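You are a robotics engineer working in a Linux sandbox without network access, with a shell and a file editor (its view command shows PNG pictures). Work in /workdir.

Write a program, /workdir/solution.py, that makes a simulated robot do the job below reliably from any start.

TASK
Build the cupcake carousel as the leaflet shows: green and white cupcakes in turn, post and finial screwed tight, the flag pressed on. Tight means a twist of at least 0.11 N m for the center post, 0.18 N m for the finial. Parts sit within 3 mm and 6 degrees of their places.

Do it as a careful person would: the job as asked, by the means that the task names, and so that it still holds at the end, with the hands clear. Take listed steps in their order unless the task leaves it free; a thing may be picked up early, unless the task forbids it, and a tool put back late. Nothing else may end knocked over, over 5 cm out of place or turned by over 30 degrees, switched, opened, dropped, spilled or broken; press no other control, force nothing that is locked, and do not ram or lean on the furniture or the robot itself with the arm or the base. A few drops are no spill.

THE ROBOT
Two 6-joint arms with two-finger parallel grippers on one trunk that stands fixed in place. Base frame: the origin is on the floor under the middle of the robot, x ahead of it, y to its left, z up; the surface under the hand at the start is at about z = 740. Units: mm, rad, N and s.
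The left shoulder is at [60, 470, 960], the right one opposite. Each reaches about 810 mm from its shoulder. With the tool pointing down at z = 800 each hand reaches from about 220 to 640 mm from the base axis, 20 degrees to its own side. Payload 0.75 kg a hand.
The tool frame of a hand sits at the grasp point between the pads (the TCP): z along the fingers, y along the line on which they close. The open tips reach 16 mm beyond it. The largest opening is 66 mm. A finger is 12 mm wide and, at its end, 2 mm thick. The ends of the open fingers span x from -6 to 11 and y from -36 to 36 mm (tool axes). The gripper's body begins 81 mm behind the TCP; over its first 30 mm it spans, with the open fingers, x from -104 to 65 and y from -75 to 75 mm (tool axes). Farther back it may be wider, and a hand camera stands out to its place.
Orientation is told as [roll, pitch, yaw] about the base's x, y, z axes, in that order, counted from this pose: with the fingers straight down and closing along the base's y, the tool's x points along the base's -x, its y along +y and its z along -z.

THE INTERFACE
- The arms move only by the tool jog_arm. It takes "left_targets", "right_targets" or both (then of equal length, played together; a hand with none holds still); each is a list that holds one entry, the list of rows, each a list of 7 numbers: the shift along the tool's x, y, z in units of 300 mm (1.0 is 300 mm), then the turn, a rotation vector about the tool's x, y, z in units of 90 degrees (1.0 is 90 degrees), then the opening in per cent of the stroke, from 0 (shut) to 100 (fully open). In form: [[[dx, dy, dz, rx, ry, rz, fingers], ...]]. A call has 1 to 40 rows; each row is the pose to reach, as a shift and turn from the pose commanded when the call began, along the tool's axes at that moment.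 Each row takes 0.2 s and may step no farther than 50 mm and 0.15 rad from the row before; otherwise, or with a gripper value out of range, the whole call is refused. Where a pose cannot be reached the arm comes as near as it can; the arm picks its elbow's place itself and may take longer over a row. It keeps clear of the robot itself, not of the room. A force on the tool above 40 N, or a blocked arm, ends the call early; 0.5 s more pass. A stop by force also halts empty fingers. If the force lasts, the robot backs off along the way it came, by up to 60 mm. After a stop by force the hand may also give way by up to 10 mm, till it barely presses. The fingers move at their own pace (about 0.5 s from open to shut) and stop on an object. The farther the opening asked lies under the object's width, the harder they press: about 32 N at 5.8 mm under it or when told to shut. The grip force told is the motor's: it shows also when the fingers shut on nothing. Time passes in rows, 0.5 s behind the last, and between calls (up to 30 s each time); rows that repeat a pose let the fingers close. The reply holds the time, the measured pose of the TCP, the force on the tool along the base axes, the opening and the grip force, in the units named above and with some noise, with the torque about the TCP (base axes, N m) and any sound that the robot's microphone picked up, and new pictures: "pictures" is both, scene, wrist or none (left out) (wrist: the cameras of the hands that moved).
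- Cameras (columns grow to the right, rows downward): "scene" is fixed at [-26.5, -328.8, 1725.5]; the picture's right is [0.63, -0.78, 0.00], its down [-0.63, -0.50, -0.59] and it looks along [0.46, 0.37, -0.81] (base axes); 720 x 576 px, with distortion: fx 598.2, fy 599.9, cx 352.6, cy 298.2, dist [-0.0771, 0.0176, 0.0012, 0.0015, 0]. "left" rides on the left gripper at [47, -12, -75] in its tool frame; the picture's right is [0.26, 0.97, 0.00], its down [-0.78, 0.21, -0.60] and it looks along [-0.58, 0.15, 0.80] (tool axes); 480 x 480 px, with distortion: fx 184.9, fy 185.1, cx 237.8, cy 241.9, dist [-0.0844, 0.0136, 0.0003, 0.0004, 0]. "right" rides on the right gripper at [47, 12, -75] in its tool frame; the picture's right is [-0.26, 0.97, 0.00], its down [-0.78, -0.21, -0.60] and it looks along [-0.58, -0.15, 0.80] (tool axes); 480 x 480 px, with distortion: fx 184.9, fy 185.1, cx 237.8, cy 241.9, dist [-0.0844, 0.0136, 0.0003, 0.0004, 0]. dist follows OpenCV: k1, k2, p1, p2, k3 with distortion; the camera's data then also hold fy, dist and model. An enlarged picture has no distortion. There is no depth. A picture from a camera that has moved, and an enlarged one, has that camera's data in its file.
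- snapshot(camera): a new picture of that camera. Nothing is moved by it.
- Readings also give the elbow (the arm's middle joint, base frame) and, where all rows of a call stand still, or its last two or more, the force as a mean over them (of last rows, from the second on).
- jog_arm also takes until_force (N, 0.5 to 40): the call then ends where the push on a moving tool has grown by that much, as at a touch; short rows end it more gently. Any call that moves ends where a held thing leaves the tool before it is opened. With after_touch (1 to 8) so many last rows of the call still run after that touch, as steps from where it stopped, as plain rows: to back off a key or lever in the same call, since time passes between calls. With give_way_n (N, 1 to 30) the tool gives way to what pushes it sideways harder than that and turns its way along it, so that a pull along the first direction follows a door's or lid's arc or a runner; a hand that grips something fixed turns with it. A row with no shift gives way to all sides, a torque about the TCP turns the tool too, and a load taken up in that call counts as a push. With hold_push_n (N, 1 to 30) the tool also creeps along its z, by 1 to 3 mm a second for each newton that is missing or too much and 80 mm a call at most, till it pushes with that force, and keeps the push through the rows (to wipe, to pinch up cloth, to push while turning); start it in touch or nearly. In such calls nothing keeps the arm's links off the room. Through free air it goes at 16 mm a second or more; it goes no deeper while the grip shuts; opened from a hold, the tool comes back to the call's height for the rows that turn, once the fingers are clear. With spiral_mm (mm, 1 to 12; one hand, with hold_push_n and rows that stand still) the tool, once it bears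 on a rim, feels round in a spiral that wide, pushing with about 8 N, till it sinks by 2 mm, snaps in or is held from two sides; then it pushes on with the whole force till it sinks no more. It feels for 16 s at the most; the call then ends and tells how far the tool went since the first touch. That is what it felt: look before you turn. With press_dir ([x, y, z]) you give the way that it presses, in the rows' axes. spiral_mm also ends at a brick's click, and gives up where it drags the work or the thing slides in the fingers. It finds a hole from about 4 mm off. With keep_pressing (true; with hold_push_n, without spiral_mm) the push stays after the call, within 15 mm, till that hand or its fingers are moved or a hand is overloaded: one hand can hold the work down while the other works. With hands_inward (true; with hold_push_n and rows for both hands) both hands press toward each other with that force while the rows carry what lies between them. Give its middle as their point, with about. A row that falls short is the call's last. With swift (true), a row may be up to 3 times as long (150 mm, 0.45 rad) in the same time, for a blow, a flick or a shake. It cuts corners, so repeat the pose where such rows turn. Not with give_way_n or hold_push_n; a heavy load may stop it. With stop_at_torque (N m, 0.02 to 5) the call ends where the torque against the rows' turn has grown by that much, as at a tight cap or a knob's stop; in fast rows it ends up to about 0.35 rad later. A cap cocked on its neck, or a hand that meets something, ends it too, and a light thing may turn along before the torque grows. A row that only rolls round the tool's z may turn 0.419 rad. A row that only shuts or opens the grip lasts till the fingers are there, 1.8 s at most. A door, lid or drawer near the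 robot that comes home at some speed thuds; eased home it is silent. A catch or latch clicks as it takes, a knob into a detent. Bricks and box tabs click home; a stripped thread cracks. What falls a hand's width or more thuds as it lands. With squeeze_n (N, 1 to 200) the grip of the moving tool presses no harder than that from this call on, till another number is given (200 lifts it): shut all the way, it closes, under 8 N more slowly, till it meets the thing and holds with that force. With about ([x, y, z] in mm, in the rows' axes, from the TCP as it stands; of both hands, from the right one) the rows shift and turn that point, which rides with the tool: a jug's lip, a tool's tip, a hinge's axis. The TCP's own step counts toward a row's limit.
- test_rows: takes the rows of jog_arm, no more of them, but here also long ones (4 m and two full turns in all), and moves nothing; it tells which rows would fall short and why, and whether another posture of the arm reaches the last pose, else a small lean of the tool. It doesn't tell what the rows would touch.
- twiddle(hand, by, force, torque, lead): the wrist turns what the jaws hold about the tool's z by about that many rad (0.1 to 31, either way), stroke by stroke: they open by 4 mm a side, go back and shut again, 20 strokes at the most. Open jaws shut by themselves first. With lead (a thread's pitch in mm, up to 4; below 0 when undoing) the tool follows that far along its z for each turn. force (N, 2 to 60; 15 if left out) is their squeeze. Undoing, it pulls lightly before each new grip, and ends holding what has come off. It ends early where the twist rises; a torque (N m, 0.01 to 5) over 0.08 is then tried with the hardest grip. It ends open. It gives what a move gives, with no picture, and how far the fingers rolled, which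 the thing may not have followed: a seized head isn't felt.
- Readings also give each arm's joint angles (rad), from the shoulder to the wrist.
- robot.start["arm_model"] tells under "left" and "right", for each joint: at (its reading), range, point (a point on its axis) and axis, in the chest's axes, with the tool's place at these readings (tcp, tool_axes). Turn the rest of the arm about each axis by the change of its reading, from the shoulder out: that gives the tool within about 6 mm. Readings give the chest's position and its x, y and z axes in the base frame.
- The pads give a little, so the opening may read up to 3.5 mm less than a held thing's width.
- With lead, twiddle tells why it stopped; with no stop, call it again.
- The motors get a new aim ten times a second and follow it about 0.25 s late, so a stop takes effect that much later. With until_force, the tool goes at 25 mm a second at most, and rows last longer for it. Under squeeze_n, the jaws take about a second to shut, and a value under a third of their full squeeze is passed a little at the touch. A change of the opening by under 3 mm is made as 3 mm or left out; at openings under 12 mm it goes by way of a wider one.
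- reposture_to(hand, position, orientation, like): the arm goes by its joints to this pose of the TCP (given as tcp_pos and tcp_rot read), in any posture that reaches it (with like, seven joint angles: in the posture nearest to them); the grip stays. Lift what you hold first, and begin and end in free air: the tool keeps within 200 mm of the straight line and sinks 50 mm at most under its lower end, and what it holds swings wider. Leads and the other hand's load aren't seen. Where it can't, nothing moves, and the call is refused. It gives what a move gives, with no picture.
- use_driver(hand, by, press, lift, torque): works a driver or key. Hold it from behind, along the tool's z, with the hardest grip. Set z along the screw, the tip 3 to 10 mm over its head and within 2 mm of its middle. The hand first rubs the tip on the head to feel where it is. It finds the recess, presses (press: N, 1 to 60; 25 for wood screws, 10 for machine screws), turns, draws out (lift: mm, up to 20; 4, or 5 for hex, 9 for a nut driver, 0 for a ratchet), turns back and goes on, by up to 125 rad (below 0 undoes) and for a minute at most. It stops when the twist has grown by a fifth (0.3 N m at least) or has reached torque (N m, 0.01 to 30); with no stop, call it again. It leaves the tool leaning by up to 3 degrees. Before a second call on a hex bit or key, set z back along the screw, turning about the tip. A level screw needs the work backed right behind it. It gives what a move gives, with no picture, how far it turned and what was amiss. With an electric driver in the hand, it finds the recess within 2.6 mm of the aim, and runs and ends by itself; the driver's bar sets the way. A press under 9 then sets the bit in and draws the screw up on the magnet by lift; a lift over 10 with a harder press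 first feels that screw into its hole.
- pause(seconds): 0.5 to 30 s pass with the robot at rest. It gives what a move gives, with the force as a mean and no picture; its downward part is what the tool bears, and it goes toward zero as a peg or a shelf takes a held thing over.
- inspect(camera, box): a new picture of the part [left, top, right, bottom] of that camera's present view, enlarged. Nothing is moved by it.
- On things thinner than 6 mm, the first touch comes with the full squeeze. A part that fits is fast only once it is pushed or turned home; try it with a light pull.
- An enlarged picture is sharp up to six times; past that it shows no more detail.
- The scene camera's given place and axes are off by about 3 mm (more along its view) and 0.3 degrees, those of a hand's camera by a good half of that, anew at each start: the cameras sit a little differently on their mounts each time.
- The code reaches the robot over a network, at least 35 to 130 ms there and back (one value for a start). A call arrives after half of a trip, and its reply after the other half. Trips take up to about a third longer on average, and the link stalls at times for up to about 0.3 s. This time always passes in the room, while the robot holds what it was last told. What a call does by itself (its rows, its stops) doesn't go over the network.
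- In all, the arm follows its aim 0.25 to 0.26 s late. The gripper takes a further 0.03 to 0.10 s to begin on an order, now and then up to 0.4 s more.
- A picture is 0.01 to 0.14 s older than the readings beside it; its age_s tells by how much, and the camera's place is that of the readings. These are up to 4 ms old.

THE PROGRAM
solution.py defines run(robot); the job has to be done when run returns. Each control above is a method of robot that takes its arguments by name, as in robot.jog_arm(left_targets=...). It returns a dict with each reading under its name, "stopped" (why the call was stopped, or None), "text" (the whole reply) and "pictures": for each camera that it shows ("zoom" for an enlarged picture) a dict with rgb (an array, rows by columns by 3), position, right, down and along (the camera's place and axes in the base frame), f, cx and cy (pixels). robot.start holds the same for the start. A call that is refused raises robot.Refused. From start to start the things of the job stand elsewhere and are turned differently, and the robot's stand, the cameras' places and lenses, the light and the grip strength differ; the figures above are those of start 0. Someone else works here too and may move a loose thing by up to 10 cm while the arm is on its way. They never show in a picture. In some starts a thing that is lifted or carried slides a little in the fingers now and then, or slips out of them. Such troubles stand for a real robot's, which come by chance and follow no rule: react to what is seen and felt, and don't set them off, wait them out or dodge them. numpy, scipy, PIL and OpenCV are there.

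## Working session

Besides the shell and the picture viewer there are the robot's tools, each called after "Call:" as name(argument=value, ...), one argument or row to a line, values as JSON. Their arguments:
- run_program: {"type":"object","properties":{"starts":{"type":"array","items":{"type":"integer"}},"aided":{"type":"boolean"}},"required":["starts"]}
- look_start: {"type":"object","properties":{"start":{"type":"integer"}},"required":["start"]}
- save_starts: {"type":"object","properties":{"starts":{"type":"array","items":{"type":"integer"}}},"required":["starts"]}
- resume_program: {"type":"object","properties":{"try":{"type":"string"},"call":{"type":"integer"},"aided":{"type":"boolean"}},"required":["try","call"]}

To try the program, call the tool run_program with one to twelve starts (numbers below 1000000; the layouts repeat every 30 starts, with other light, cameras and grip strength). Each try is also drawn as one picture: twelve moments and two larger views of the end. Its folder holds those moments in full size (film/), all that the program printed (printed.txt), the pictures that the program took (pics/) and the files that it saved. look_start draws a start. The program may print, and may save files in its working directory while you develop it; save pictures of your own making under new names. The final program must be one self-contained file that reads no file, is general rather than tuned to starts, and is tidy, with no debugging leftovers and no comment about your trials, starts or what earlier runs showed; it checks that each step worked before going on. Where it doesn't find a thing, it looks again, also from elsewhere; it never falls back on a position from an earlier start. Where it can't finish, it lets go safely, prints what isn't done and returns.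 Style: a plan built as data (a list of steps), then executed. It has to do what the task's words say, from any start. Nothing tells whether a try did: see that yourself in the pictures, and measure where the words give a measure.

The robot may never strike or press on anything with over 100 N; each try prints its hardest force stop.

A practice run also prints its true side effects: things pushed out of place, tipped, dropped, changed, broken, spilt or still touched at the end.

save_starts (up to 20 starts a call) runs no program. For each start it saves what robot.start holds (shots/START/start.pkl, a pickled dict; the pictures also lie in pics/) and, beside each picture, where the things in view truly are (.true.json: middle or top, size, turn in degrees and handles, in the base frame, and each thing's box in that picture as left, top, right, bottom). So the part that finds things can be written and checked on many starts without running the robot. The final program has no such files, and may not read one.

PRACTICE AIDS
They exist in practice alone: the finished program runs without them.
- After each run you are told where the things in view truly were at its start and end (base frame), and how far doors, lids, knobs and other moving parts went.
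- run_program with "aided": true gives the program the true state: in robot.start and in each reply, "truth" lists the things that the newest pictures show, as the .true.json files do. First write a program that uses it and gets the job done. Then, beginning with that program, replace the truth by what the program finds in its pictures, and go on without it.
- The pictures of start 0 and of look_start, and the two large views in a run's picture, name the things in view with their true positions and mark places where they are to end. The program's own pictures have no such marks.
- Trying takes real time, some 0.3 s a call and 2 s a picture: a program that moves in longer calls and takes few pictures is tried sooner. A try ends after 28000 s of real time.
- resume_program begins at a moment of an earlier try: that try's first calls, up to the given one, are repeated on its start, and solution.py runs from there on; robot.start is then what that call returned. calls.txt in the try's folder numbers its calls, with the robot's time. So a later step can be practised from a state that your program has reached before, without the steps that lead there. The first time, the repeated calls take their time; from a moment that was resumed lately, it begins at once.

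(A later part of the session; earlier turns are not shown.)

```bash
cd /workdir && cat dev/g_plan.py dev/h_eyes.py
```

```text
# ---------------------------------------------------------------- planning

BEARINGS = np.arange(48) * 7.5 * DEG
LEANS = np.array([-95, -80, -65, -55, -45, -37, -30, -23, -15, 0, 12, 22, 30, 37, 44, 51, 58, 65, 72, 80, 95]) * DEG
BACK_OFF = frame(-45 * Z)
EASY = 0.3
LEDGE = np.array([182, 837])  # x and z of the front edge of the robot's own platform


class Seat(Placed):
    """Where a part goes, the heights over it at which it may catch, and the turn that maps the place on itself."""

    def __init__(self, offset, parent=None, lips=(4.0,), period=0.0, slack=0.0):
        super().__init__(offset, parent)
        self.lips, self.depth, self.period = lips, lips[0], period
        self.slack = slack  # how high over the seat a part stands till it is screwed or pressed home


@functools.lru_cache(None)
def grips_on(kind):
    """Tool poses in a part's axes, by hold and lean and then by bearing, with a cost for each hold and lean."""
    grips = np.array([frame(Z * height, tool_axes(0.0, lean)) @ frame(-Z * short)
                      for height, short in kind.holds for lean in LEANS])
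    costs = (0.06 * np.arange(len(kind.holds))[:, None] + 0.12 * np.abs(LEANS - 15 * DEG)).ravel()
    foot_in_sight = (unit(-carry(grips, EYE[None])[:, 0]) * (grips[:, :3, :3] @ GAZE)).sum(1) > np.cos(48 * DEG)
    return spun(BEARINGS) @ grips[:, None], (costs + 0.2 * ~foot_in_sight)[:, None]


def best_link(kind, taking, placing, period):
    """From the ease of each grip at two places: the worth of the best carry between them, its ease and its grip."""
    grips, costs = grips_on(kind)
    step = max(1, round(period / BEARINGS[1]))
    placing = np.max([np.roll(placing, shift, 1) for shift in range(0, len(BEARINGS), step)], 0)
    ease = np.minimum(taking, placing)
    worth = ease + 0.1 * (taking + placing) - costs
    best = np.unravel_index(worth.argmax(), worth.shape)
    return worth[best], ease[best], grips[best]


class Room:
    """Knows what stands where, and finds grips and ways that keep clear of it."""

    def __init__(self, arms):
        self.arms, self.parts, self.fixtures, self.free_spots = arms, [], np.zeros((0, 8)), np.zeros((0, 3))
        self.wall = 700.0  # the y up to which there is room on the left
        self.whim, self.dice = 0.0, np.random.default_rng(0)  # how much chance is mixed into the choice of a grip

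    def loose(self, kind):
        return [part for part in self.parts if part.kind is kind and not part.done]

    def other(self, arm):
        return self.arms[arm is self.arms[0]]

    def bulk(self, arm, angles, margin=0.0):
        """Cylinders that cover an arm's forearm and hand."""
        middles, sizes = arm.balls(np.atleast_2d(angles))
        return np.array([(*middle, *Z, size + margin, size + margin)
                         for row in middles for middle, size in zip(row, sizes) if size > 8])

    def solids(self, without=()):
        columns = [(*arm.chain.shoulder - 160 * Z, *Z, 95, 200) for arm in self.arms]
        return np.vstack([self.fixtures, columns, solids_of(part for part in self.parts if part not in without)])

    def clearance(self, arm, angles, gap=None, loaded=True, solids=None):
        """The least room around an arm at each of these joint angles, up to 40 mm."""
        if solids is None:
            solids = np.vstack([self.solids([arm.load]), self.bulk(self.other(arm), self.other(arm).angles, 18)])
        middles, radii = arm.balls(angles, gap, loaded)
        beyond = middles[..., ::2] - LEDGE
        ledge = length(np.maximum(beyond, 0)) + np.minimum(beyond.max(-1), 0)
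        room = np.min([middles[..., 2] - TABLE, self.wall - middles[..., 1], 830 + middles[..., 1], ledge], 0) - radii
        points, axes = middles.reshape(-1, 3), solids[:, 3:6]
        reach = solids[:, 6:7] * np.sqrt(np.maximum(1 - axes ** 2, 0)) + solids[:, 7:8] * np.abs(axes) + 60
        near = ((solids[:, :3] + reach > points.min(0)) & (solids[:, :3] - reach < points.max(0))).all(1)
        for block in np.array_split(solids[near], near.sum() * len(points) // 200000 + 1):
            if len(block):
                room = np.minimum(room, distances(np.float32(middles), np.float32(block)).min(-1) - radii)
        return np.minimum(room.min(-1), 40)

    def route(self, arm, goal, margin, tipping):
        """Corners in joint space of a way to a goal that keeps a margin and tips a load by so much at most."""
        ends, gap = np.array([arm.angles, goal]), max(arm.gap, arm.opening)
        poses, tight = arm.pose_at(ends), self.clearance(arm, ends, gap) - 1.5
        plumb = unit(poses[:, 2, :3].sum(0))
        upright = np.cos(np.arccos(min(poses[0, 2, :3] @ plumb, 1)) + tipping) if arm.load else -1

        def clear(angles):
            away = arm.chain.travel(angles[:, None], ends)
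            room = self.clearance(arm, angles, gap) >= np.minimum((tight + 0.008 * margin * away).min(1), margin)
            return room & (arm.pose_at(angles)[:, 2, :3] @ plumb >= upright)

        @functools.lru_cache(None)
        def joined(first, second):
            line = np.linspace(nodes[first], nodes[second], int(spans[first, second] / 12) + 3)[1:-1]
            return first == second or all(clear(line[start::4]).all() for start in (2, 0, 1, 3) if start < len(line))

        anchors = np.vstack([poses, blend(*poses, 2)[:1]])
        inward = unit((arm.chain.shoulder - anchors[:, :3, 3]) * [1, 1, 0])
        nodes = np.vstack([arm.solve(frame(up * Z + back * inward) @ anchors)
                           for up in (0, 35, 80, 140, 220) for back in (0, 50, 120, 200)][1:]
                          + [arm.solve(poses @ frame(-back * Z)) for back in (40, 100)] + [arm.parking])
        nodes = np.vstack([nodes, nodes + np.random.default_rng(0).normal(0, 0.15, nodes.shape)])
        nodes = nodes[arm.chain.leeway(nodes) > 0.03]
        nodes = np.vstack([ends, nodes[clear(nodes)]])
        spans = arm.chain.travel(nodes[:, None], nodes)
        costs = spans[0][:, None] + spans + spans[1] + 20 * (spans > 0)
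        for index in np.argsort(costs, None):
            first, second = divmod(int(index), len(nodes))
            if joined.cache_info().currsize > 400:
                break
            if joined(0, first) and joined(second, 1) and joined(first, second):
                return nodes[[0, first, second, 1]]

    def go(self, arm, goal, speed=160.0, alone=False):
        """Takes an arm to a goal; if the other one is in the way, that is parked first."""
        other = self.other(arm)
        crowded = self.clearance(arm, goal, solids=self.bulk(other, other.angles, 18)) < 15
        for margin, tipping in ((16, 0.55), (16, 1.0), (9, 1.6)):
            if crowded and not alone and other.chain.travel(other.angles, other.parking) > 20:
                self.go(other, other.parking, alone=True)
            corners = self.route(arm, goal, margin, tipping)
            if corners is not None:
                arm.drift[:] = 0
                return arm.follow(arm.paced(corners, speed * margin / 16))
            crowded = True
        raise Trouble(f"the {arm.side} arm has no free way")

    def ease(self, arm, part, pose, tools, depth, gap):
        """How comfortably a hand gets to, from and up from a part with each tool pose: 1 is well, below 0 not at all."""
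        shape, tools = tools.shape[:-2], tools.reshape(-1, 4, 4)
        stages = [tools, tools @ BACK_OFF, tools @ frame(BACK_OFF[:3, 3] / 2)]
        stages += [raised(tools, height) for height in np.linspace(0, depth + 12, 2 + int(depth / 40))[1:]]
        angles = arm.solve(np.array(stages))
        ease = np.minimum(arm.chain.leeway(angles).min(0) / 0.22, 1)
        ease[np.abs(angles - angles[0]).max((0, 2)) > 0.5 + depth / 200] = -1
        around, own = self.solids([part]), solids_of([Part(part.kind, pose)]) - np.repeat([0, 2], [6, 2])
        for stage, joints in enumerate(angles):
            able = np.flatnonzero(ease > 0)
            solids = np.vstack([around, own]) if stage < 3 else around
            for batch in np.array_split(able, len(able) // 100 + 1) if len(able) else ():
                room = self.clearance(arm, joints[batch], min(gap, FULL_GAP), False, solids)
                ease[batch] = np.minimum(ease[batch], np.interp(room, [-20, 0, 2.5, 5, 9, 20], [-1, 0, 0.35, 0.7, 0.9, 1]))
        return ease.reshape(shape)

    def ease_at(self, arm, part, pose, depth=16.0):
        """The ease of every grip on a part in a pose."""
        ease = self.ease(arm, part, pose, pose @ grips_on(part.kind)[0], depth, part.kind.width + 2 * part.kind.play)
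        return ease * (1 - self.whim * self.dice.random((len(ease), 1)))

    def placing(self, arm, seat):
        """The easiest tool pose that puts what an arm holds on a seat, with its ease."""
        grip, spins = inverse(arm.load.pose) @ arm.pose, np.arange(0, 2 * np.pi - 0.01, seat.period or BEARINGS[1])
        start = 0 if seat.period else heading((inverse(seat.pose) @ arm.load.pose)[:3, 0])
        tools = seat.pose @ spun(start + spins) @ grip
        ease = self.ease(arm, arm.load, seat.pose, tools, seat.depth, arm.load.kind.width + 10)
        best = (ease + 0.3 * arm.chain.leeway(arm.solve(tools)).clip(-1, 0.5) + 0.02 * np.cos(spins)).argmax()
        return ease[best], tools[best]

    def rests(self, part, sockets):
        """Places where a part may wait for another grip."""
        if part.kind is POLE:
            return [seat for seat in sockets if Part(POLE, seat.pose).gap_to(set(self.parts) - {part, seat.parent}) > 0]
        room = distances(self.free_spots + 12 * Z, self.solids([part])).min(1) - part.kind.solids[0][2]
        worth = np.minimum(room, 70) - 0.25 * np.max([length(self.free_spots - arm.chain.shoulder) for arm in self.arms], 0)
        spots = []
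        while len(spots) < 3 and (room > 20).any():
            spots.append(self.free_spots[np.where(room > 20, worth, -np.inf).argmax()])
            room[length(self.free_spots - spots[-1]) < 90] = 0
        seats = [Seat(frame(spot)) for spot in spots]
        if part.lying:
            rests = resting_poses(part.kind, True)
            seats += [Seat(frame(spot - TABLE * Z) @ rest) for spot in spots[:2] for rest in rests[::len(rests) // 6]]
        return seats

    def choose(self, parts, seat, sockets):
        """Which arm takes which part with which grip, and where to: the seat, or a rest on the way to it."""
        kind = parts[0].kind
        placing = {arm: self.ease_at(arm, parts[0], seat.pose, seat.depth) for arm in self.arms}
        taking = {(arm, part): self.ease_at(arm, part, part.pose) for arm in self.arms for part in parts}
        plans = [(*best_link(kind, table, placing[arm], seat.period), arm, part, seat)
                 for (arm, part), table in taking.items()]
        if max(plan[1] for plan in plans) < 2 * EASY:
            part = max(parts, key=lambda part: max(taking[arm, part].max() for arm in self.arms))
            for rest in self.rests(part, sockets):
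                there = {arm: self.ease_at(arm, part, rest.pose) for arm in self.arms}
                onward = max(best_link(kind, there[arm], placing[arm], seat.period)[:2] for arm in self.arms)
                for arm in self.arms:
                    worth, ease, grip = best_link(kind, taking[arm, part], there[arm], 0.0)
                    plans.append((min(worth, onward[0]) - EASY, min(ease, onward[1]), grip, arm, part, rest))
        _, ease, grip, arm, part, stop = max(plans, key=lambda plan: (plan[1] > 0, plan[0]))
        if ease <= 0:
            raise Hemmed(f"no hand can bring a {kind.name} to its place")
        return arm, part, grip, stop


# ---------------------------------------------------------------- looking

TABLE_AREA = ((200, -650), (850, 760))
BASE_AREA = ((300, -250), (720, 350))
WALL_FROM_BASE = 780.0
WOOD_COLOUR = np.array([1.37, 1.0, 0.745])
SEEN = 0.3  # the least agreement of an outline with the picture


def disc(middle, radius):
    return middle + radius * level(np.arange(12) * 30 * DEG)


def padded(points, margin):
    return (points[:, None] + margin * STAR).reshape(-1, 3)


def acquire(view, part, reach):
    """Turns a view so that a part's outline falls on the part, if it is within so many rad."""
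    outline = Outline(view, part.kind.shape, inverse(view.pose) @ part.pose)
    if len(outline.points) < 50:
        return 0.0
    right, down = outline.best_slide(reach * view.focal[0]) / view.focal
    middle = carry(inverse(view.pose), part.pose[:3, 3])
    view.change[3:] += change_of(frame(rotation=swing(unit(middle / middle[2] + [right, down, 0]), unit(middle))))[3:]
    return agreement(fit([view], [part], [view.freedom(8, 0.06)], (10, 6, 3))[:, 0])


class Eyes:
    """Finds the parts and keeps track of them."""

    def __init__(self, robot, room):
        self.room, self.arms = room, room.arms
        self.scene, self.base = Camera(robot, "scene"), None
        for arm in self.arms:
            outwards = -np.sign(arm.chain.shoulder[1]) * np.array([0, -20, -38, -55, -75]) * DEG
            angles = arm.solve(frame(arm.chain.shoulder + 190 * level(outwards) + 60 * Z, tool_axes(outwards, 0.0)))
            angles = angles[room.clearance(arm, angles, solids=room.solids()) > 20]
            arm.parking = max(angles, key=lambda angles: self.table_in_sight(arm, angles) - abs(angles[0]))

    def table_in_sight(self, arm, angles):
        lens = self.scene.lens
        image = lens.open.copy()
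        for body in arm.bodies(angles):
            lens.mask(body, image)
        places = np.array(list(itertools.product(range(280, 700, 40), range(-480, 600, 40), [TABLE])))
        return lens.sees(lens.project(places), image) @ (0.1 + (length(places - [490, 50, TABLE]) < 180))

    def sights(self, arm, target, count, heights=(985, 1045)):
        """Joint angles, as unlike each other as may be, from which a hand's camera sees a point."""
        angles = np.array([arm.sight(target, bearing * DEG, lean * DEG, height) for height in heights
                           for bearing in range(-45, 46, 15) for lean in (-25, -12, 0, 10, 20, 32)])
        angles = angles[(arm.chain.leeway(angles) > 0.15) & (self.room.clearance(arm, angles) > 18)]
        away = length(arm.pose_at(angles)[:, :3, 3] - target)
        angles, chosen = angles[away < away.min(initial=np.inf) + 220], []
        while len(chosen) < min(count, len(angles)):
            spread = length(angles[:, None] - np.array(chosen)).min(1) if chosen else -away[away < away.min() + 220]
            chosen.append(angles[spread.argmax()])
        return chosen

    def tour(self, arm, goals, close_up=None):
        """Views from each of these joint angles; the arm ends parked."""
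        views = []
        while goals:
            goal = goals.pop(int(np.argmin(arm.chain.travel(arm.angles, np.array(goals)))))
            with contextlib.suppress(Trouble):
                self.room.go(arm, goal)
                views.append(arm.camera.shoot(self.arms))
                if close_up is not None and views[-1].sharpness(close_up.mean(0)):
                    views.append(arm.camera.shoot(self.arms, close_up))
        self.room.go(arm, arm.parking)
        return views

    def scene_views(self):
        corners = np.array(list(itertools.product((230, 700), (-220, 220), (TABLE, TABLE + 110))))
        return [self.scene.shoot(self.arms, corners + y * Y) for y in (-280, 60, 400)]

    def side_sights(self, arm, count):
        return self.sights(arm, np.array([460, 100 + 0.72 * arm.chain.shoulder[1], TABLE]), count)

    def find_base(self):
        """Looks for the base with the scene camera, then with each hand."""
        middle = np.array([490, 50, TABLE])
        for arm in (None, *self.arms):
            views = self.tour(arm, self.sights(arm, middle, 2)) if arm else [self.scene.shoot(self.arms, disc(middle, 330))]
            for view in views:
                for score, base in find([view], BASE, 1, [], BASE_AREA):
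                    if score > SEEN:
                        return base
        raise Trouble("the base is nowhere to be seen")

    def calibrate(self):
        """Finds the base, and from many views of it the errors of the arms and cameras. Returns the views."""
        self.room.fixtures = np.array([(450, 0, TABLE, *Z, 700, 205)], float)
        for arm in self.arms:
            self.room.go(arm, arm.parking)
        base = self.base = self.find_base()
        middle = base.pose[:3, 3]
        self.room.wall = max(middle[1] + WALL_FROM_BASE, self.room.wall)
        views = [*self.scene_views(), self.scene.shoot(self.arms, disc(middle, 130))]
        for arm in self.arms:
            views += self.tour(arm, self.sights(arm, middle, 6) + self.side_sights(arm, 3), disc(middle, 165))
        unknowns, good = [base.freedom(20, spin=0.1), (self.scene.errors, [3, 3, 5, 0.005, 0.005, 0.005])], []
        for camera in (self.scene, *(arm.camera for arm in self.arms)):
            own = [view for view in views if view.camera is camera]
            scores = np.array([acquire(view, base, 0.17 if camera.arm else 0.03) for view in own])
            fitting = [view for view, score in zip(own, scores) if score > max(0.6 * scores.max(), SEEN)]
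            if camera.arm and len(fitting) < 4:
                raise Trouble(f"the {camera.name} camera does not make out the base")
            for view in set(own) - set(fitting):
                view.change[:] = 0
            self.take_tint(camera, fitting, own)
            good += fitting
        for arm in self.arms:
            unknowns += [(arm.errors, [0.02] * 5 + [0.05, 3, 3, 2, 0.004, 0.004, 0.004]),
                         (arm.camera.errors, [1.8, 1.8, 2.5, 0.003, 0.003, 0.003])]
        fit(good, [base], unknowns + [view.freedom(0.3, 0.001) for view in good], (6, 4, 2))
        far = heading(middle - self.arms[0].chain.shoulder) - heading(base.pose[:3, 0])
        base.ride_on(None, base.pose @ spun(far - wrap(far, BASE.period)))
        base.done, self.room.parts = True, [base]
        self.room.fixtures = np.zeros((0, 8))
        return [view for view in views if view.distortion.any() or view.camera is self.scene]

    def take_tint(self, camera, fitting, views):
        """Takes a camera's colour cast from the table around the base."""
        points = np.vstack([disc(self.base.pose[:3, 3] - 20 * Z, radius) for radius in (130, 142, 154)])
        colours = np.vstack([WOOD_COLOUR * 100] + [view.sample(view.rgb, pixels)[view.sees(pixels)] + 1
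                                                   for view in fitting for pixels in [view.project(points)]])
        camera.tint = np.median(colours / colours[:, 1:2], 0) / WOOD_COLOUR
        for view in views:
            view.maps.clear()

    def take_stock(self, views):
        """Finds all loose parts anew. Returns whether none is missing."""
        room, complete = self.room, True
        room.parts = [part for part in room.parts if part.done or part.parent]
        for kind, count in STOCK.items():
            count -= sum(part.kind is kind for part in room.parts)
            found = []
            for lying in (False, True)[:1 + bool(kind.lying)]:
                if sum(score > 1.5 * SEEN for score, _ in found) < count:
                    found += find(views, kind, count, room.parts, TABLE_AREA, lying)
            for score, part in sorted(found, key=lambda pair: -pair[0]):
                if count and score > 0.8 * SEEN and part.gap_to(room.parts) > -5:
                    room.parts.append(part)
                    count -= 1
            complete &= count == 0
            for view in views:
                view.maps.clear()
        self.note_fixtures()
        return complete

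    def note_fixtures(self):
        """Infers the rack, the board, the leaflet and the free table from the parts."""
        room, middle = self.room, self.base.pose[:3, 3] * [1, 1, 0]
        loose = [part for part in room.parts if not part.done and part.parent is None]
        standing = [part for part in loose if slant(part.pose) < 0.3]
        fixtures = [(*part.pose[:2, 3], 750, *Z, 25, 10) for part in standing if part.kind is POLE]
        board = np.array([part.pose[:2, 3] for part in standing if part.kind in (POST, FLAG)])
        if len(board) and length(board[0] - board[-1]) < 170:
            fixtures += [(*place, 745, *Z, 28, 5) for place in np.linspace(board[0], board[-1], 6)]
        if not len(room.free_spots):
            places = np.array([part.pose[:3, 3] for part in [self.base, *loose]])[:, :2]
            leaflet = middle + [(290, y, TABLE + 110) for y in range(-150, 301, 50)]
            fixtures += [(*place, *Z, 55, 130) for place in leaflet if length(places - place[:2]).min() > 95]
            border = cv2.convexHull(np.float32(np.vstack([places, disc(middle, 165)[:, :2]])))
            room.free_spots = np.array([(x, y, TABLE) for x in range(200, 700, 20) for y in range(-500, 600, 20)
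                                        if cv2.pointPolygonTest(border, (x, y), False) > 0])
        room.fixtures = np.unique(np.vstack([room.fixtures, *fixtures]).round(), axis=0)

    def follow_base(self, views):
        """Finds the base again if it has been moved."""
        base = self.base
        unknowns = [base.freedom(4, spin=0.04)] + [view.freedom(1.5, 0.004) for view in views]
        if agreement(fit(views, [base], unknowns, (8, 4, 2), self.room.parts)[:, 0]) < SEEN:
            for score, found in find(views, BASE, 1, [], BASE_AREA):
                if score > SEEN:
                    spin = heading(found.pose[:3, 0]) - heading(base.pose[:3, 0])
                    base.ride_on(None, found.pose @ spun(wrap(spin, BASE.period) - spin))
        base.keep_change()

    def survey(self, views=()):
        """Finds all loose parts, looking from more places while any is missing."""
        views = list(views)
        for count in (2, 5):
            if views and self.take_stock(views):
                return
            for arm in self.arms:
                if not arm.load:
                    goals = self.side_sights(arm, count)[-3:] + self.sights(arm, self.base.pose[:3, 3], count)[-2:]
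                    views += self.tour(arm, goals)
            views = views[-14:] + self.scene_views()
            self.follow_base(views)
        self.take_stock(views)

    def forget(self, part):
        self.room.parts.remove(part)
        raise Lost(f"the {part.kind.name} is not where it was")

    def look_closely(self, part):
        """Finds out just how a part rests."""
        arm = min(self.arms, key=lambda arm: length(arm.chain.shoulder - part.middle))
        for goal in self.sights(arm, part.middle, 3, (900, 985)):
            self.room.go(arm, goal)
            if self.check_part(arm, part, True) > 1.8 * SEEN:
                return
        if self.check_part(arm, part) < SEEN:
            self.forget(part)

    def check_part(self, arm, part, unsure=False):
        """Corrects a resting part's pose by what a hand's camera sees of it; if unsure, it may rest in any way."""
        views = [arm.camera.shoot(self.arms, padded(part.hull(), 14))]
        start, kind = part.pose, part.kind
        outline = Outline(views[0], kind.shape, inverse(views[0].pose) @ start)
        guesses = [start]
        if len(outline.points):
            right, down = outline.best_slide(11 * np.median(outline.scale)) / np.median(outline.scale)
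            shift, sight = views[0].pose[:3, :3] @ [right, down, 0], unit(part.middle - views[0].pose[:3, 3])
            guesses.append(frame(shift - sight * shift[2] / min(sight[2], -0.4)) @ start)
        if unsure:
            views.append(self.scene.shoot(self.arms, padded(part.hull(), 14)))
            rests = np.vstack([resting_poses(kind, True), resting_poses(kind, False)])
            places = [carry(guess, kind.shape.middle) * [1, 1, 0] + rise * Z for guess in guesses for rise in (0, 10)]
            guesses += [frame(place) @ rest for place in places for rest in rests]
        loose = [view.freedom(2, 0.001) for view in views[1:]]
        return self.best_of(part, guesses, lambda: fit(views, [part], [part.freedom(6, 2, 0.01), *loose], (5, 2.5, 1.2),
                                                       self.room.parts), 0.75)

    @staticmethod
    def best_of(placed, guesses, fitting, enough):
        """Fits from each guess of a pose till one is good enough, and keeps the best. Returns its agreement."""
        start, results = placed.pose, []
        for guess in guesses:
            placed.ride_on(placed.parent, guess)
            score = agreement(fitting()[:, 0])
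            results.append((score - 0.06 * bool(results), score, placed.pose))
            if score > enough:
                break
        _, score, pose = max(results, key=lambda result: result[0])
        placed.ride_on(placed.parent, pose if score > SEEN else start)
        return score

    def fit_grip(self, arm, views):
        """Finds how a part sits in the fingers; it may have slid or swung in them."""
        part, start = arm.load, arm.grip.pose
        slides = [0 * Z] + [far * way for far in (7, 16) for way in (-Z, start[:3, 2])] + [7 * Z]
        guesses = [frame(slide) @ start @ nudge([0, 0, 0, 0, swung * DEG, 0])
                   for swung in (0, 10, -10, 22, -22, 40, -40) for slide in slides[:6 if abs(swung) < 20 else 2]]
        unknowns = [(arm.grip.change, [3, 1, 3, 0.015, 0.05, 0.02]), part.freedom(0, spin=0.05)]
        return self.best_of(arm.grip, guesses, lambda: fit(views, [part], unknowns, (5, 2.5, 1.2), self.room.parts), 0.55)

    def check_grip(self, arm):
        return self.fit_grip(arm, [arm.camera.shoot(self.arms, padded(arm.load.hull(), 10))])

    def post_watcher(self, arm, angles, target):
        """Sends the other hand to where it sees a point from the side while this arm works at these angles."""
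        room, watcher = self.room, self.room.other(arm)
        options = np.array([watcher.angles] + [
            watcher.sight(target, bearing * DEG, lean * DEG, target[2] + rise) for bearing in range(-45, 46, 15)
            for lean, rise in ((0, 150), (15, 110), (15, 170), (30, 70), (30, 120), (42, 50), (42, 85))])
        solids = np.vstack([room.solids([arm.load]), room.bulk(arm, angles, 45), room.bulk(arm, arm.angles, 25)])
        able = (watcher.chain.leeway(options) > 0.1) & (room.clearance(watcher, options, solids=solids) > 20)
        eyes = watcher.camera.pose_at(options)
        sight, own = target - eyes[:, :3, 3], target - arm.camera.pose_at(angles[0])[:3, 3]
        marks = target + 10 * Z + np.array([0 * X, 14 * X, -14 * X, 14 * Y, -14 * Y, 25 * Z])
        rays = marks[:, None] + np.linspace(0.08, 0.8, 25)[:, None] * (eyes[:, None, None, :3, 3] - marks[:, None])
        hidden = (distances(rays, np.vstack([room.solids([arm.load]), room.bulk(arm, angles[0])])).min((-1, -2)) < 0).mean(1)
        worth = np.abs(np.sin(heading(sight) - heading(own))) - 2 * hidden - length(sight) / 700 + 0.6 * unit(sight)[:, 2]
        worth += 0.2 * (np.arange(len(options)) == 0) - 9 * ((unit(sight) * eyes[:, :3, 2]).sum(1) < np.cos(17 * DEG))
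        best = np.where(able, worth, -np.inf).argmax()
        if best:
            room.go(watcher, options[best])

    def check_seat(self, arm, part, seat):
        """Measures a part, held or not, against the carousel with all cameras. Returns the agreement of each."""
        hull, middle = part.hull(), seat.pose[:3, 3]
        around = np.vstack([disc(middle, 50), disc(middle + seat.depth * Z, 20), padded(hull, 8)])
        low = around[around[:, 2] < max(hull[:, 2].min(), middle[2] + seat.depth) + 70]
        views = [arm.camera.shoot(self.arms, low)]
        views += [camera.shoot(self.arms, around) for camera in (self.room.other(arm).camera, self.scene)]
        guides = [other for other in self.room.parts if other.done and other.kind in (POST, CANOPY, FINIAL) and other is not part]
        unknowns = [(arm.trim, [1.5, 1.5, 1.5, 0.005, 0.005, 0.005]), self.base.freedom(2, spin=0.02),
                    views[1].freedom(1.5, 0.005), views[2].freedom(0.7, 0.0005)]
        unknowns += [guide.freedom(0.3, 0.5, 0.002, 0.005) for guide in guides]
        unknowns.append((arm.grip.change, [2.5, 0.7, 2.5, 0.012, 0.04, 0.015]) if part is arm.load
                        else part.freedom(3, 4, 0.05, 0.05))
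        for again in (True, False):
            outlines = fit(views, [part, self.base, *guides], unknowns, (5, 2.5, 1.2), self.room.parts)
            if agreement(outlines[:, 0]) > 1.6 * SEEN or not again:
                break
            if part is arm.load:
                self.fit_grip(arm, views)
            else:
                guesses = [*frame(8 * np.array([0 * Z, X, -X, Y, -Y, Z, -Z])) @ part.pose, seat.pose]
                self.best_of(part, guesses, lambda: fit(views, [part], unknowns[-1:], (5, 2.5, 1.2), self.room.parts), 0.6)
        for placed in (self.base, arm.grip, part):
            placed.keep_change()
        return agreement(outlines[:, 0]), agreement(outlines[:, 1:].ravel())
```

```bash
cd /workdir && cat dev/i_hands.py dev/j_job.py
```

```text
# ---------------------------------------------------------------- handling

DRAW = 38.0  # how far the rack may be drawn out of the way


def offset_from(seat, part):
    """How far a part's foot is beside and over its seat."""
    offset = part.pose[:3, 3] - seat.pose[:3, 3]
    return length(offset[:2]), offset[2]


def spin_on(seat, part):
    return heading((inverse(seat.pose) @ part.pose)[:3, 0])


def sits(seat, part, slack=0.0):
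    """Whether a part is in its place, or no more than some slack over it."""
    beside, over = offset_from(seat, part)
    return beside < 2.6 and -3 < over < slack + 2.2 and slant(part.pose) < 5 * DEG


class Hands:
    """Takes parts, puts them down and screws them on."""

    def __init__(self, room, eyes):
        self.room, self.eyes = room, eyes
        self.origin = None  # where the part in hand was taken from

    def approach(self, arm, part, grip):
        """Brings the open fingers round a part, looking at it on the way."""
        room, kind = self.room, part.kind
        arm.opening = min(kind.width + 2 * kind.play, FULL_GAP)
        before = part.pose @ grip @ BACK_OFF
        rises = np.array([1, 0.6, 0.3, 0]) * np.clip(part.hull()[:, 2].max() + 30 - before[2, 3], 10, 70)
        angles = arm.solve(raised(before, rises))
        able = (arm.chain.leeway(angles) > 0.03) & (room.clearance(arm, angles, arm.opening, solids=room.solids()) > 8)
        room.go(arm, angles[np.argmax(able | (rises == 0))])
        for nearer in (True, False):
            if self.eyes.check_part(arm, part) < SEEN and not part.parent:
                self.eyes.forget(part)
            if room.ease(arm, part, part.pose, part.pose @ grip, 16, arm.opening) < -0.1:
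                raise Trouble(f"the {kind.name} needs another grip")
            if nearer:
                room.go(arm, arm.solve(part.pose @ grip @ BACK_OFF), 80)
        arm.line_to(part.pose @ grip, speed=45)
        if arm.home_in(part.pose @ grip, within=1.6, tries=3) > 6:
            arm.settle_aim()
            arm.line_to(arm.pose @ BACK_OFF)
            raise Lost(f"the hand does not get to the {kind.name}")

    @staticmethod
    def shut_on(arm, part, squeeze):
        arm.set_fingers(0, squeeze)
        if not 0.72 * part.kind.width - 2 < arm.gap < part.kind.width + 4:
            arm.set_fingers(part.kind.width + 2 * part.kind.play)
            arm.line_to(arm.pose @ BACK_OFF)
            raise Lost(f"the fingers missed the {part.kind.name}")

    def take(self, arm, part, grip):
        """Grips a part, which the fingers centre between them, and lifts it."""
        self.approach(arm, part, grip)
        self.shut_on(arm, part, part.kind.squeeze)
        self.origin = Seat(part.pose, lips=(16.0,))
        local = inverse(arm.pose) @ part.pose
        middle = local[:3, 3] - local[:3, 2] * (local[:3, 3] @ local[:3, 2])
        centred = frame(middle * [1, 0, 1], swing(local[:3, 2], local[:3, 2] * [1, 0, 1])) @ frame(-middle) @ local
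        arm.grip.ride_on(arm, arm.pose)
        part.ride_on(arm.grip, arm.pose @ centred)
        arm.load = part
        arm.line_to(raised(arm.pose, 30.0), speed=35)
        self.check_hold(arm)

    def check_hold(self, arm):
        part = arm.load
        if arm.gap < part.kind.width / 2 or self.eyes.check_grip(arm) < SEEN and arm.gap < 0.72 * part.kind.width - 2:
            arm.load = None
            self.room.parts.remove(part)
            raise Lost(f"the {part.kind.name} slipped out of the fingers")

    @staticmethod
    def aligned(arm, seat):
        """The tool pose that puts the held part on a seat with the least turn."""
        spin = spin_on(seat, arm.load)
        spin -= wrap(spin, seat.period) if seat.period else 0
        return seat.pose @ spun(spin) @ inverse(arm.load.pose) @ arm.pose

    def look_at_seat(self, arm, seat):
        held, guides = self.eyes.check_seat(arm, arm.load, seat)
        if guides < SEEN:
            raise Lost("the base is not where it was")
        if held < SEEN:
            self.check_hold(arm)

    def hover(self, arm, seat):
        """Carries the held part over a seat."""
        for _ in range(3):
            ease, tool = self.room.placing(arm, seat)
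            if ease <= -0.1:
                raise Trouble(f"the {arm.load.kind.name} can't be put there as it is held")
            angles = arm.solve(raised(tool, seat.depth + 12))
            if seat.parent:
                self.eyes.post_watcher(arm, angles[None], carry(seat.pose, seat.depth * Z))
            self.room.go(arm, angles, 120)
            self.check_hold(arm)
            if seat.parent:
                self.look_at_seat(arm, seat)
            change = change_of(inverse(tool) @ self.aligned(arm, seat))
            if length(change[:3]) < 8 and length(change[3:]) < 0.12:
                return
        raise Trouble(f"the {arm.load.kind.name} keeps moving in the fingers")

    def lower(self, arm, seat):
        """Lowers the held part past each lip of its seat; where it catches, lifts it, looks and tries again."""
        part, aside = arm.load, np.zeros(3)
        for lip in seat.lips:
            for attempt in range(7):
                tool = frame(aside) @ self.aligned(arm, seat)
                if offset_from(seat, part)[1] > lip + 1 or attempt:
                    arm.line_to(raised(tool, lip + 4), speed=40)
                    arm.home_in(raised(tool, lip + 4), (inverse(arm.pose) @ part.pose)[:3, 3], tries=3)
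                goal = max(lip - 7, seat.slack - 2, 0)
                arm.line_to(raised(tool, goal), speed=14)
                if offset_from(seat, part)[1] < (lip + max(goal, seat.slack)) / 2 or not seat.parent:
                    break
                arm.line_to(raised(arm.pose, 5.0), speed=20)
                self.look_at_seat(arm, seat)
                aside = 0.35 * attempt * level(2.4 * attempt)
            else:
                self.withdraw(arm, seat)
        if goal > seat.slack:
            arm.line_to(raised(frame(aside) @ self.aligned(arm, seat), seat.slack), speed=35)

    @staticmethod
    def withdraw(arm, seat):
        arm.line_to(raised(arm.pose, seat.depth + 10 - offset_from(seat, arm.load)[1]), speed=35)
        raise Trouble(f"the {arm.load.kind.name} does not go into its place")

    @staticmethod
    def press(arm, force):
        """Pushes down with so many N where the hand stands, and eases off again."""
        angles = arm.solve(raised(arm.pose, -1.0))
        rising = np.linspace(0, force, int(force / 5) + 2)[1:]
        arm.follow([angles] * len(rising), rising, rest=1)
        arm.follow([arm.angles], rest=1)

    def put(self, arm, seat, pushes):
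        """Puts the held part on a seat, pushing harder by turns till it is home, and lets go."""
        part = arm.load
        self.hover(arm, seat)
        self.lower(arm, seat)
        for push in pushes:
            self.press(arm, push)
            self.look_at_seat(arm, seat)
            if sits(seat, part, seat.slack if push < 5 else -1.2):
                break
        if pushes and not sits(seat, part, seat.slack + 2):
            self.withdraw(arm, seat)
        before, spin = arm.pose, spin_on(seat, part) * bool(part.kind.period)
        part.ride_on(seat.parent, part.pose if seat.parent else seat.pose @ spun(spin))
        arm.load = None
        arm.set_fingers(part.kind.width + 10)
        arm.line_to(before @ BACK_OFF, speed=45)
        if seat.parent and self.eyes.check_seat(arm, part, seat)[0] < 0.6 * SEEN:
            self.eyes.forget(part)

    def set_down(self, arm, sockets):
        """Puts the held part back, or on a rest."""
        seats = [*self.room.rests(arm.load, sockets), self.origin]
        self.put(arm, max(seats, key=lambda seat: min(self.room.placing(arm, seat)[0], 2 * EASY)), ())

    def best_stroke(self, part):
        """The arm and the grips, in clockwise order, of the best turn that can be given to a standing part."""
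        grips, costs = grips_on(part.kind)
        strokes = []
        for arm in self.room.arms:
            ease, angles = self.room.ease_at(arm, part, part.pose, 0.0), arm.solve(part.pose @ grips)
            leeway = np.minimum(arm.chain.leeway(angles), 0.5)
            for row, first in np.argwhere(ease > EASY / 2):
                columns = (first - np.arange(25)) % len(BEARINGS)
                smooth = np.abs(np.diff(angles[row, columns], axis=0)).max(1) < 0.3
                for count in range(4, 1 + np.argmin([*(smooth & (ease[row, columns[1:]] > EASY / 2)), False]), 2):
                    used = row, columns[:count + 1]
                    worth = 0.5 * np.log(count) + ease[used].min() + leeway[used].min() - 2 * costs[row, 0]
                    strokes.append((worth, arm, grips[used]))
        if not strokes:
            raise Trouble(f"no hand can turn the {part.kind.name}")
        return max(strokes, key=lambda stroke: stroke[0])[1:]

    def stroke(self, arm, part, seat, grips, squeeze):
        """Turns a part through these grips and goes back open. Returns the twists read on the way."""
        tools = raised(seat.pose @ spun(spin_on(seat, part)), offset_from(seat, part)[1]) @ grips
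        way, twists = arm.solve(tools), []
        arm.home_in(tools[0], within=1.3, tries=2)
        self.shut_on(arm, part, squeeze)
        try:
            for piece in np.array_split(way[1:], 2):
                arm.follow(piece, 3.0)
                twists.append(arm.reply[arm.side + "_ft_torque"][2])
            arm.follow([arm.angles])
        finally:
            arm.set_fingers(part.kind.width + 2 * part.kind.play)
        arm.follow(arm.paced(way[::-1], 190))
        return twists

    def screw(self, part, seat, twist):
        """Runs a part down its thread with a light grip, then turns on with the hardest till the fingers slip."""
        arm, grips = self.best_stroke(part)
        self.eyes.post_watcher(arm, arm.solve(part.pose @ grips[::4]), seat.pose[:3, 3])
        self.approach(arm, part, grips[0])
        self.eyes.check_seat(arm, part, seat)
        heights, twists = [offset_from(seat, part)[1]], []
        for _ in range(14):
            squeeze = 12 if heights[-1] > 3 else 200
            twists.append(np.mean([self.stroke(arm, part, seat, grips, squeeze) for _ in range(36 // len(grips) + 1)], 0))
            if self.eyes.check_seat(arm, part, seat)[1] < SEEN:
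                raise Lost("the base is not where it was")
            heights.append(offset_from(seat, part)[1])
            if not sits(seat, part, seat.slack + 2):
                break
            stalled = [-later < 0.35 for later in np.diff(heights)]
            if heights[-1] < 2.2 and stalled[-1] and (max(twists[-1] - twists[0]) > twist or stalled[-3:] == [True] * 3):
                break
        arm.line_to(arm.pose @ BACK_OFF)

    def draw_rack(self, part):
        """Draws the rack, by the foot of a middle pole, a little way from a part that it hems in."""
        room = self.room
        poles = [pole for pole in room.loose(POLE) if not pole.parent and not pole.lying]
        if len(poles) < 2 or part.gap_to(poles) > 120:
            return False
        places = np.array([pole.middle for pole in poles])
        way = unit(np.cross(np.linalg.svd(places - places.mean(0))[2][0], Z))
        way *= np.sign((places.mean(0) - part.middle) @ way)
        pole = poles[length(places - 0.9 * places.mean(0) - 0.1 * part.middle).argmin()]
        arm = min(room.arms, key=lambda arm: length(arm.chain.shoulder - pole.middle))
        bearing = heading(-way) - heading(pole.pose[:3, 0])
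        grips = np.array([frame(height * Z, tool_axes(bearing + aside * DEG, lean * DEG)) for height in (38, 48, 60, 75)
                          for aside in (0, -12, 12) for lean in (58, 51, 65, 44)])
        ease = room.ease(arm, pole, pole.pose, pole.pose @ grips, 0.0, POLE.width + 2 * POLE.play)
        ahead = room.solids(poles)
        ahead = room.clearance(arm, arm.solve(frame(DRAW * way) @ pole.pose @ grips), solids=ahead[ahead[:, 6] != 25])
        worth = np.minimum(ease, ahead / 10).clip(-1, 2 * EASY) - 0.004 * np.arange(len(grips))
        if worth.max() < 0:
            return False
        self.approach(arm, pole, grips[worth.argmax()])
        self.shut_on(arm, pole, 200)
        arm.line_to(frame(DRAW * way) @ arm.pose, speed=15)
        for other in poles:
            other.ride_on(None, frame(DRAW * way) @ other.pose)
        arm.follow([arm.angles])
        arm.set_fingers(POLE.width + 2 * POLE.play)
        arm.line_to(arm.pose @ BACK_OFF)
        return True


# ---------------------------------------------------------------- the job

@dataclass(frozen=True, eq=False)
class Step:
    kind: Kind
    on: Kind  # what carries the part
    place: np.ndarray  # where its foot goes, in the axes of that
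    lips: tuple  # the heights over that place at which it may catch
    pushes: tuple = (3.0,)  # N
    slack: float = 0.0  # how high it stands till it is screwed or pressed home
    twist: float = 0.0  # N m


PLAN = [
    Step(POST, BASE, 0 * Z, (10.0,), slack=5.5, twist=0.11),
    Step(DRUM, BASE, 0 * Z, (183.0, 153.0)),
    *(Step((GREEN_CUPCAKE, WHITE_CUPCAKE)[ring % 2], BASE, RINGS[ring], (8.0,), ()) for ring in (0, 5, 1, 4, 2, 3)),
    *(Step(POLE, BASE, SOCKETS[socket] + 2 * Z, (16.0,)) for socket in (0, 1, 5, 2, 4, 3)),
    Step(CANOPY, BASE, 106 * Z, (30.0, 16.0)),
    Step(FINIAL, POST, 175 * Z, (8.5,), slack=5.0, twist=0.18),
    Step(FLAG, FINIAL, 27 * Z, (10.0,), (12.0, 20.0, 27.0, 32.0), slack=5.0),
]


class Builder:
    """Carries out the steps of the plan and mends what goes wrong."""

    def __init__(self, robot):
        self.room = Room([Arm(robot, side) for side in ("left", "right")])
        self.eyes = Eyes(robot, self.room)
        self.hands = Hands(self.room, self.eyes)
        self.built, self.stale, self.rack_drawn = {}, False, False

    def prepare(self):
        for arm in self.room.arms:
            arm.settle_aim()
        self.eyes.survey(self.eyes.calibrate())

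    @property
    def holder(self):
        return next((arm for arm in self.room.arms if arm.load), None)

    def seat_of(self, step):
        parent = next(part for part in self.room.parts if part.done and part.kind is step.on)
        return Seat(frame(step.place), parent, step.lips, step.kind.period * (step.kind is CANOPY), step.slack)

    def sockets_besides(self, step):
        return [self.seat_of(other) for other in PLAN if other.kind is POLE and other is not step]

    def part_at(self, seat, kind):
        return next((part for part in self.room.loose(kind)
                     if part.parent is seat.parent and offset_from(seat, part)[0] < 20), None)

    def bring(self, step, seat):
        """Gets a part onto a seat, by way of rests where it has to be gripped anew."""
        for _ in range(4):
            arm, stop = self.holder, seat
            if not arm:
                misplaced = self.part_at(seat, step.kind)
                parts = [misplaced] if misplaced else self.room.loose(step.kind)
                if not parts:
                    raise Lost(f"no {step.kind.name} is in sight")
                for part in parts:
                    if not part.parent and (part.lying or part.kind is FINIAL):
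                        self.eyes.look_closely(part)
                arm, part, grip, stop = self.room.choose(parts, seat, self.sockets_besides(step))
                self.hands.take(arm, part, grip)
            part = arm.load
            self.hands.put(arm, stop, step.pushes if stop is seat else ())
            if stop is seat:
                return part
        raise Trouble(f"the {step.kind.name} does not get to its place")

    def attempt(self, step):
        seat = self.seat_of(step)
        part, slack = self.part_at(seat, step.kind), step.slack + 2 if step.twist else 0
        if not part or not sits(seat, part, slack):
            part = self.bring(step, seat)
        if step.twist and sits(seat, part, slack):
            self.hands.screw(part, seat, step.twist)
        if not sits(seat, part):
            raise Trouble(f"the {step.kind.name} does not sit right")
        part.done, self.built[step] = True, part

    def mend(self, step, troubles):
        """Gets ready for another attempt."""
        self.room.whim = min(0.12 * len(troubles), 0.6)
        if self.holder:
            self.hands.check_hold(self.holder)
        if isinstance(troubles[-1], Hemmed):
            self.stale = True
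            if not self.rack_drawn and step.kind is not POLE:
                self.rack_drawn = self.hands.draw_rack(self.room.loose(step.kind)[0])
        if self.stale:
            self.eyes.survey()
            self.stale = False
        elif self.holder and len(troubles) % 2 == 0:
            self.hands.set_down(self.holder, self.sockets_besides(step))

    def carry_out(self, step):
        troubles, self.room.whim = [], 0.0
        while len(troubles) < 10:
            try:
                if troubles:
                    self.mend(step, troubles)
                return self.attempt(step)
            except Trouble as trouble:
                print(f"Trying again: {trouble}.")
                troubles.append(trouble)
                self.stale |= isinstance(trouble, Lost)
        raise troubles[-1]

    def stand_clear(self):
        """Puts down what a hand still holds and parks the arms."""
        with contextlib.suppress(Trouble):
            if self.holder:
                self.hands.set_down(self.holder, self.sockets_besides(None))
        for arm in self.room.arms:
            with contextlib.suppress(Trouble):
                self.room.go(arm, arm.parking)


def run(robot):
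    builder = Builder(robot)
    try:
        builder.prepare()
        for step in PLAN:
            builder.carry_out(step)
    except (Trouble, robot.Refused) as trouble:
        print(f"Giving up: {trouble}.")
    builder.stand_clear()
    left = [step.kind.name for step in PLAN if step not in builder.built]
    print(f"Not done: {', '.join(left)}." if left else "The carousel is built.")
```

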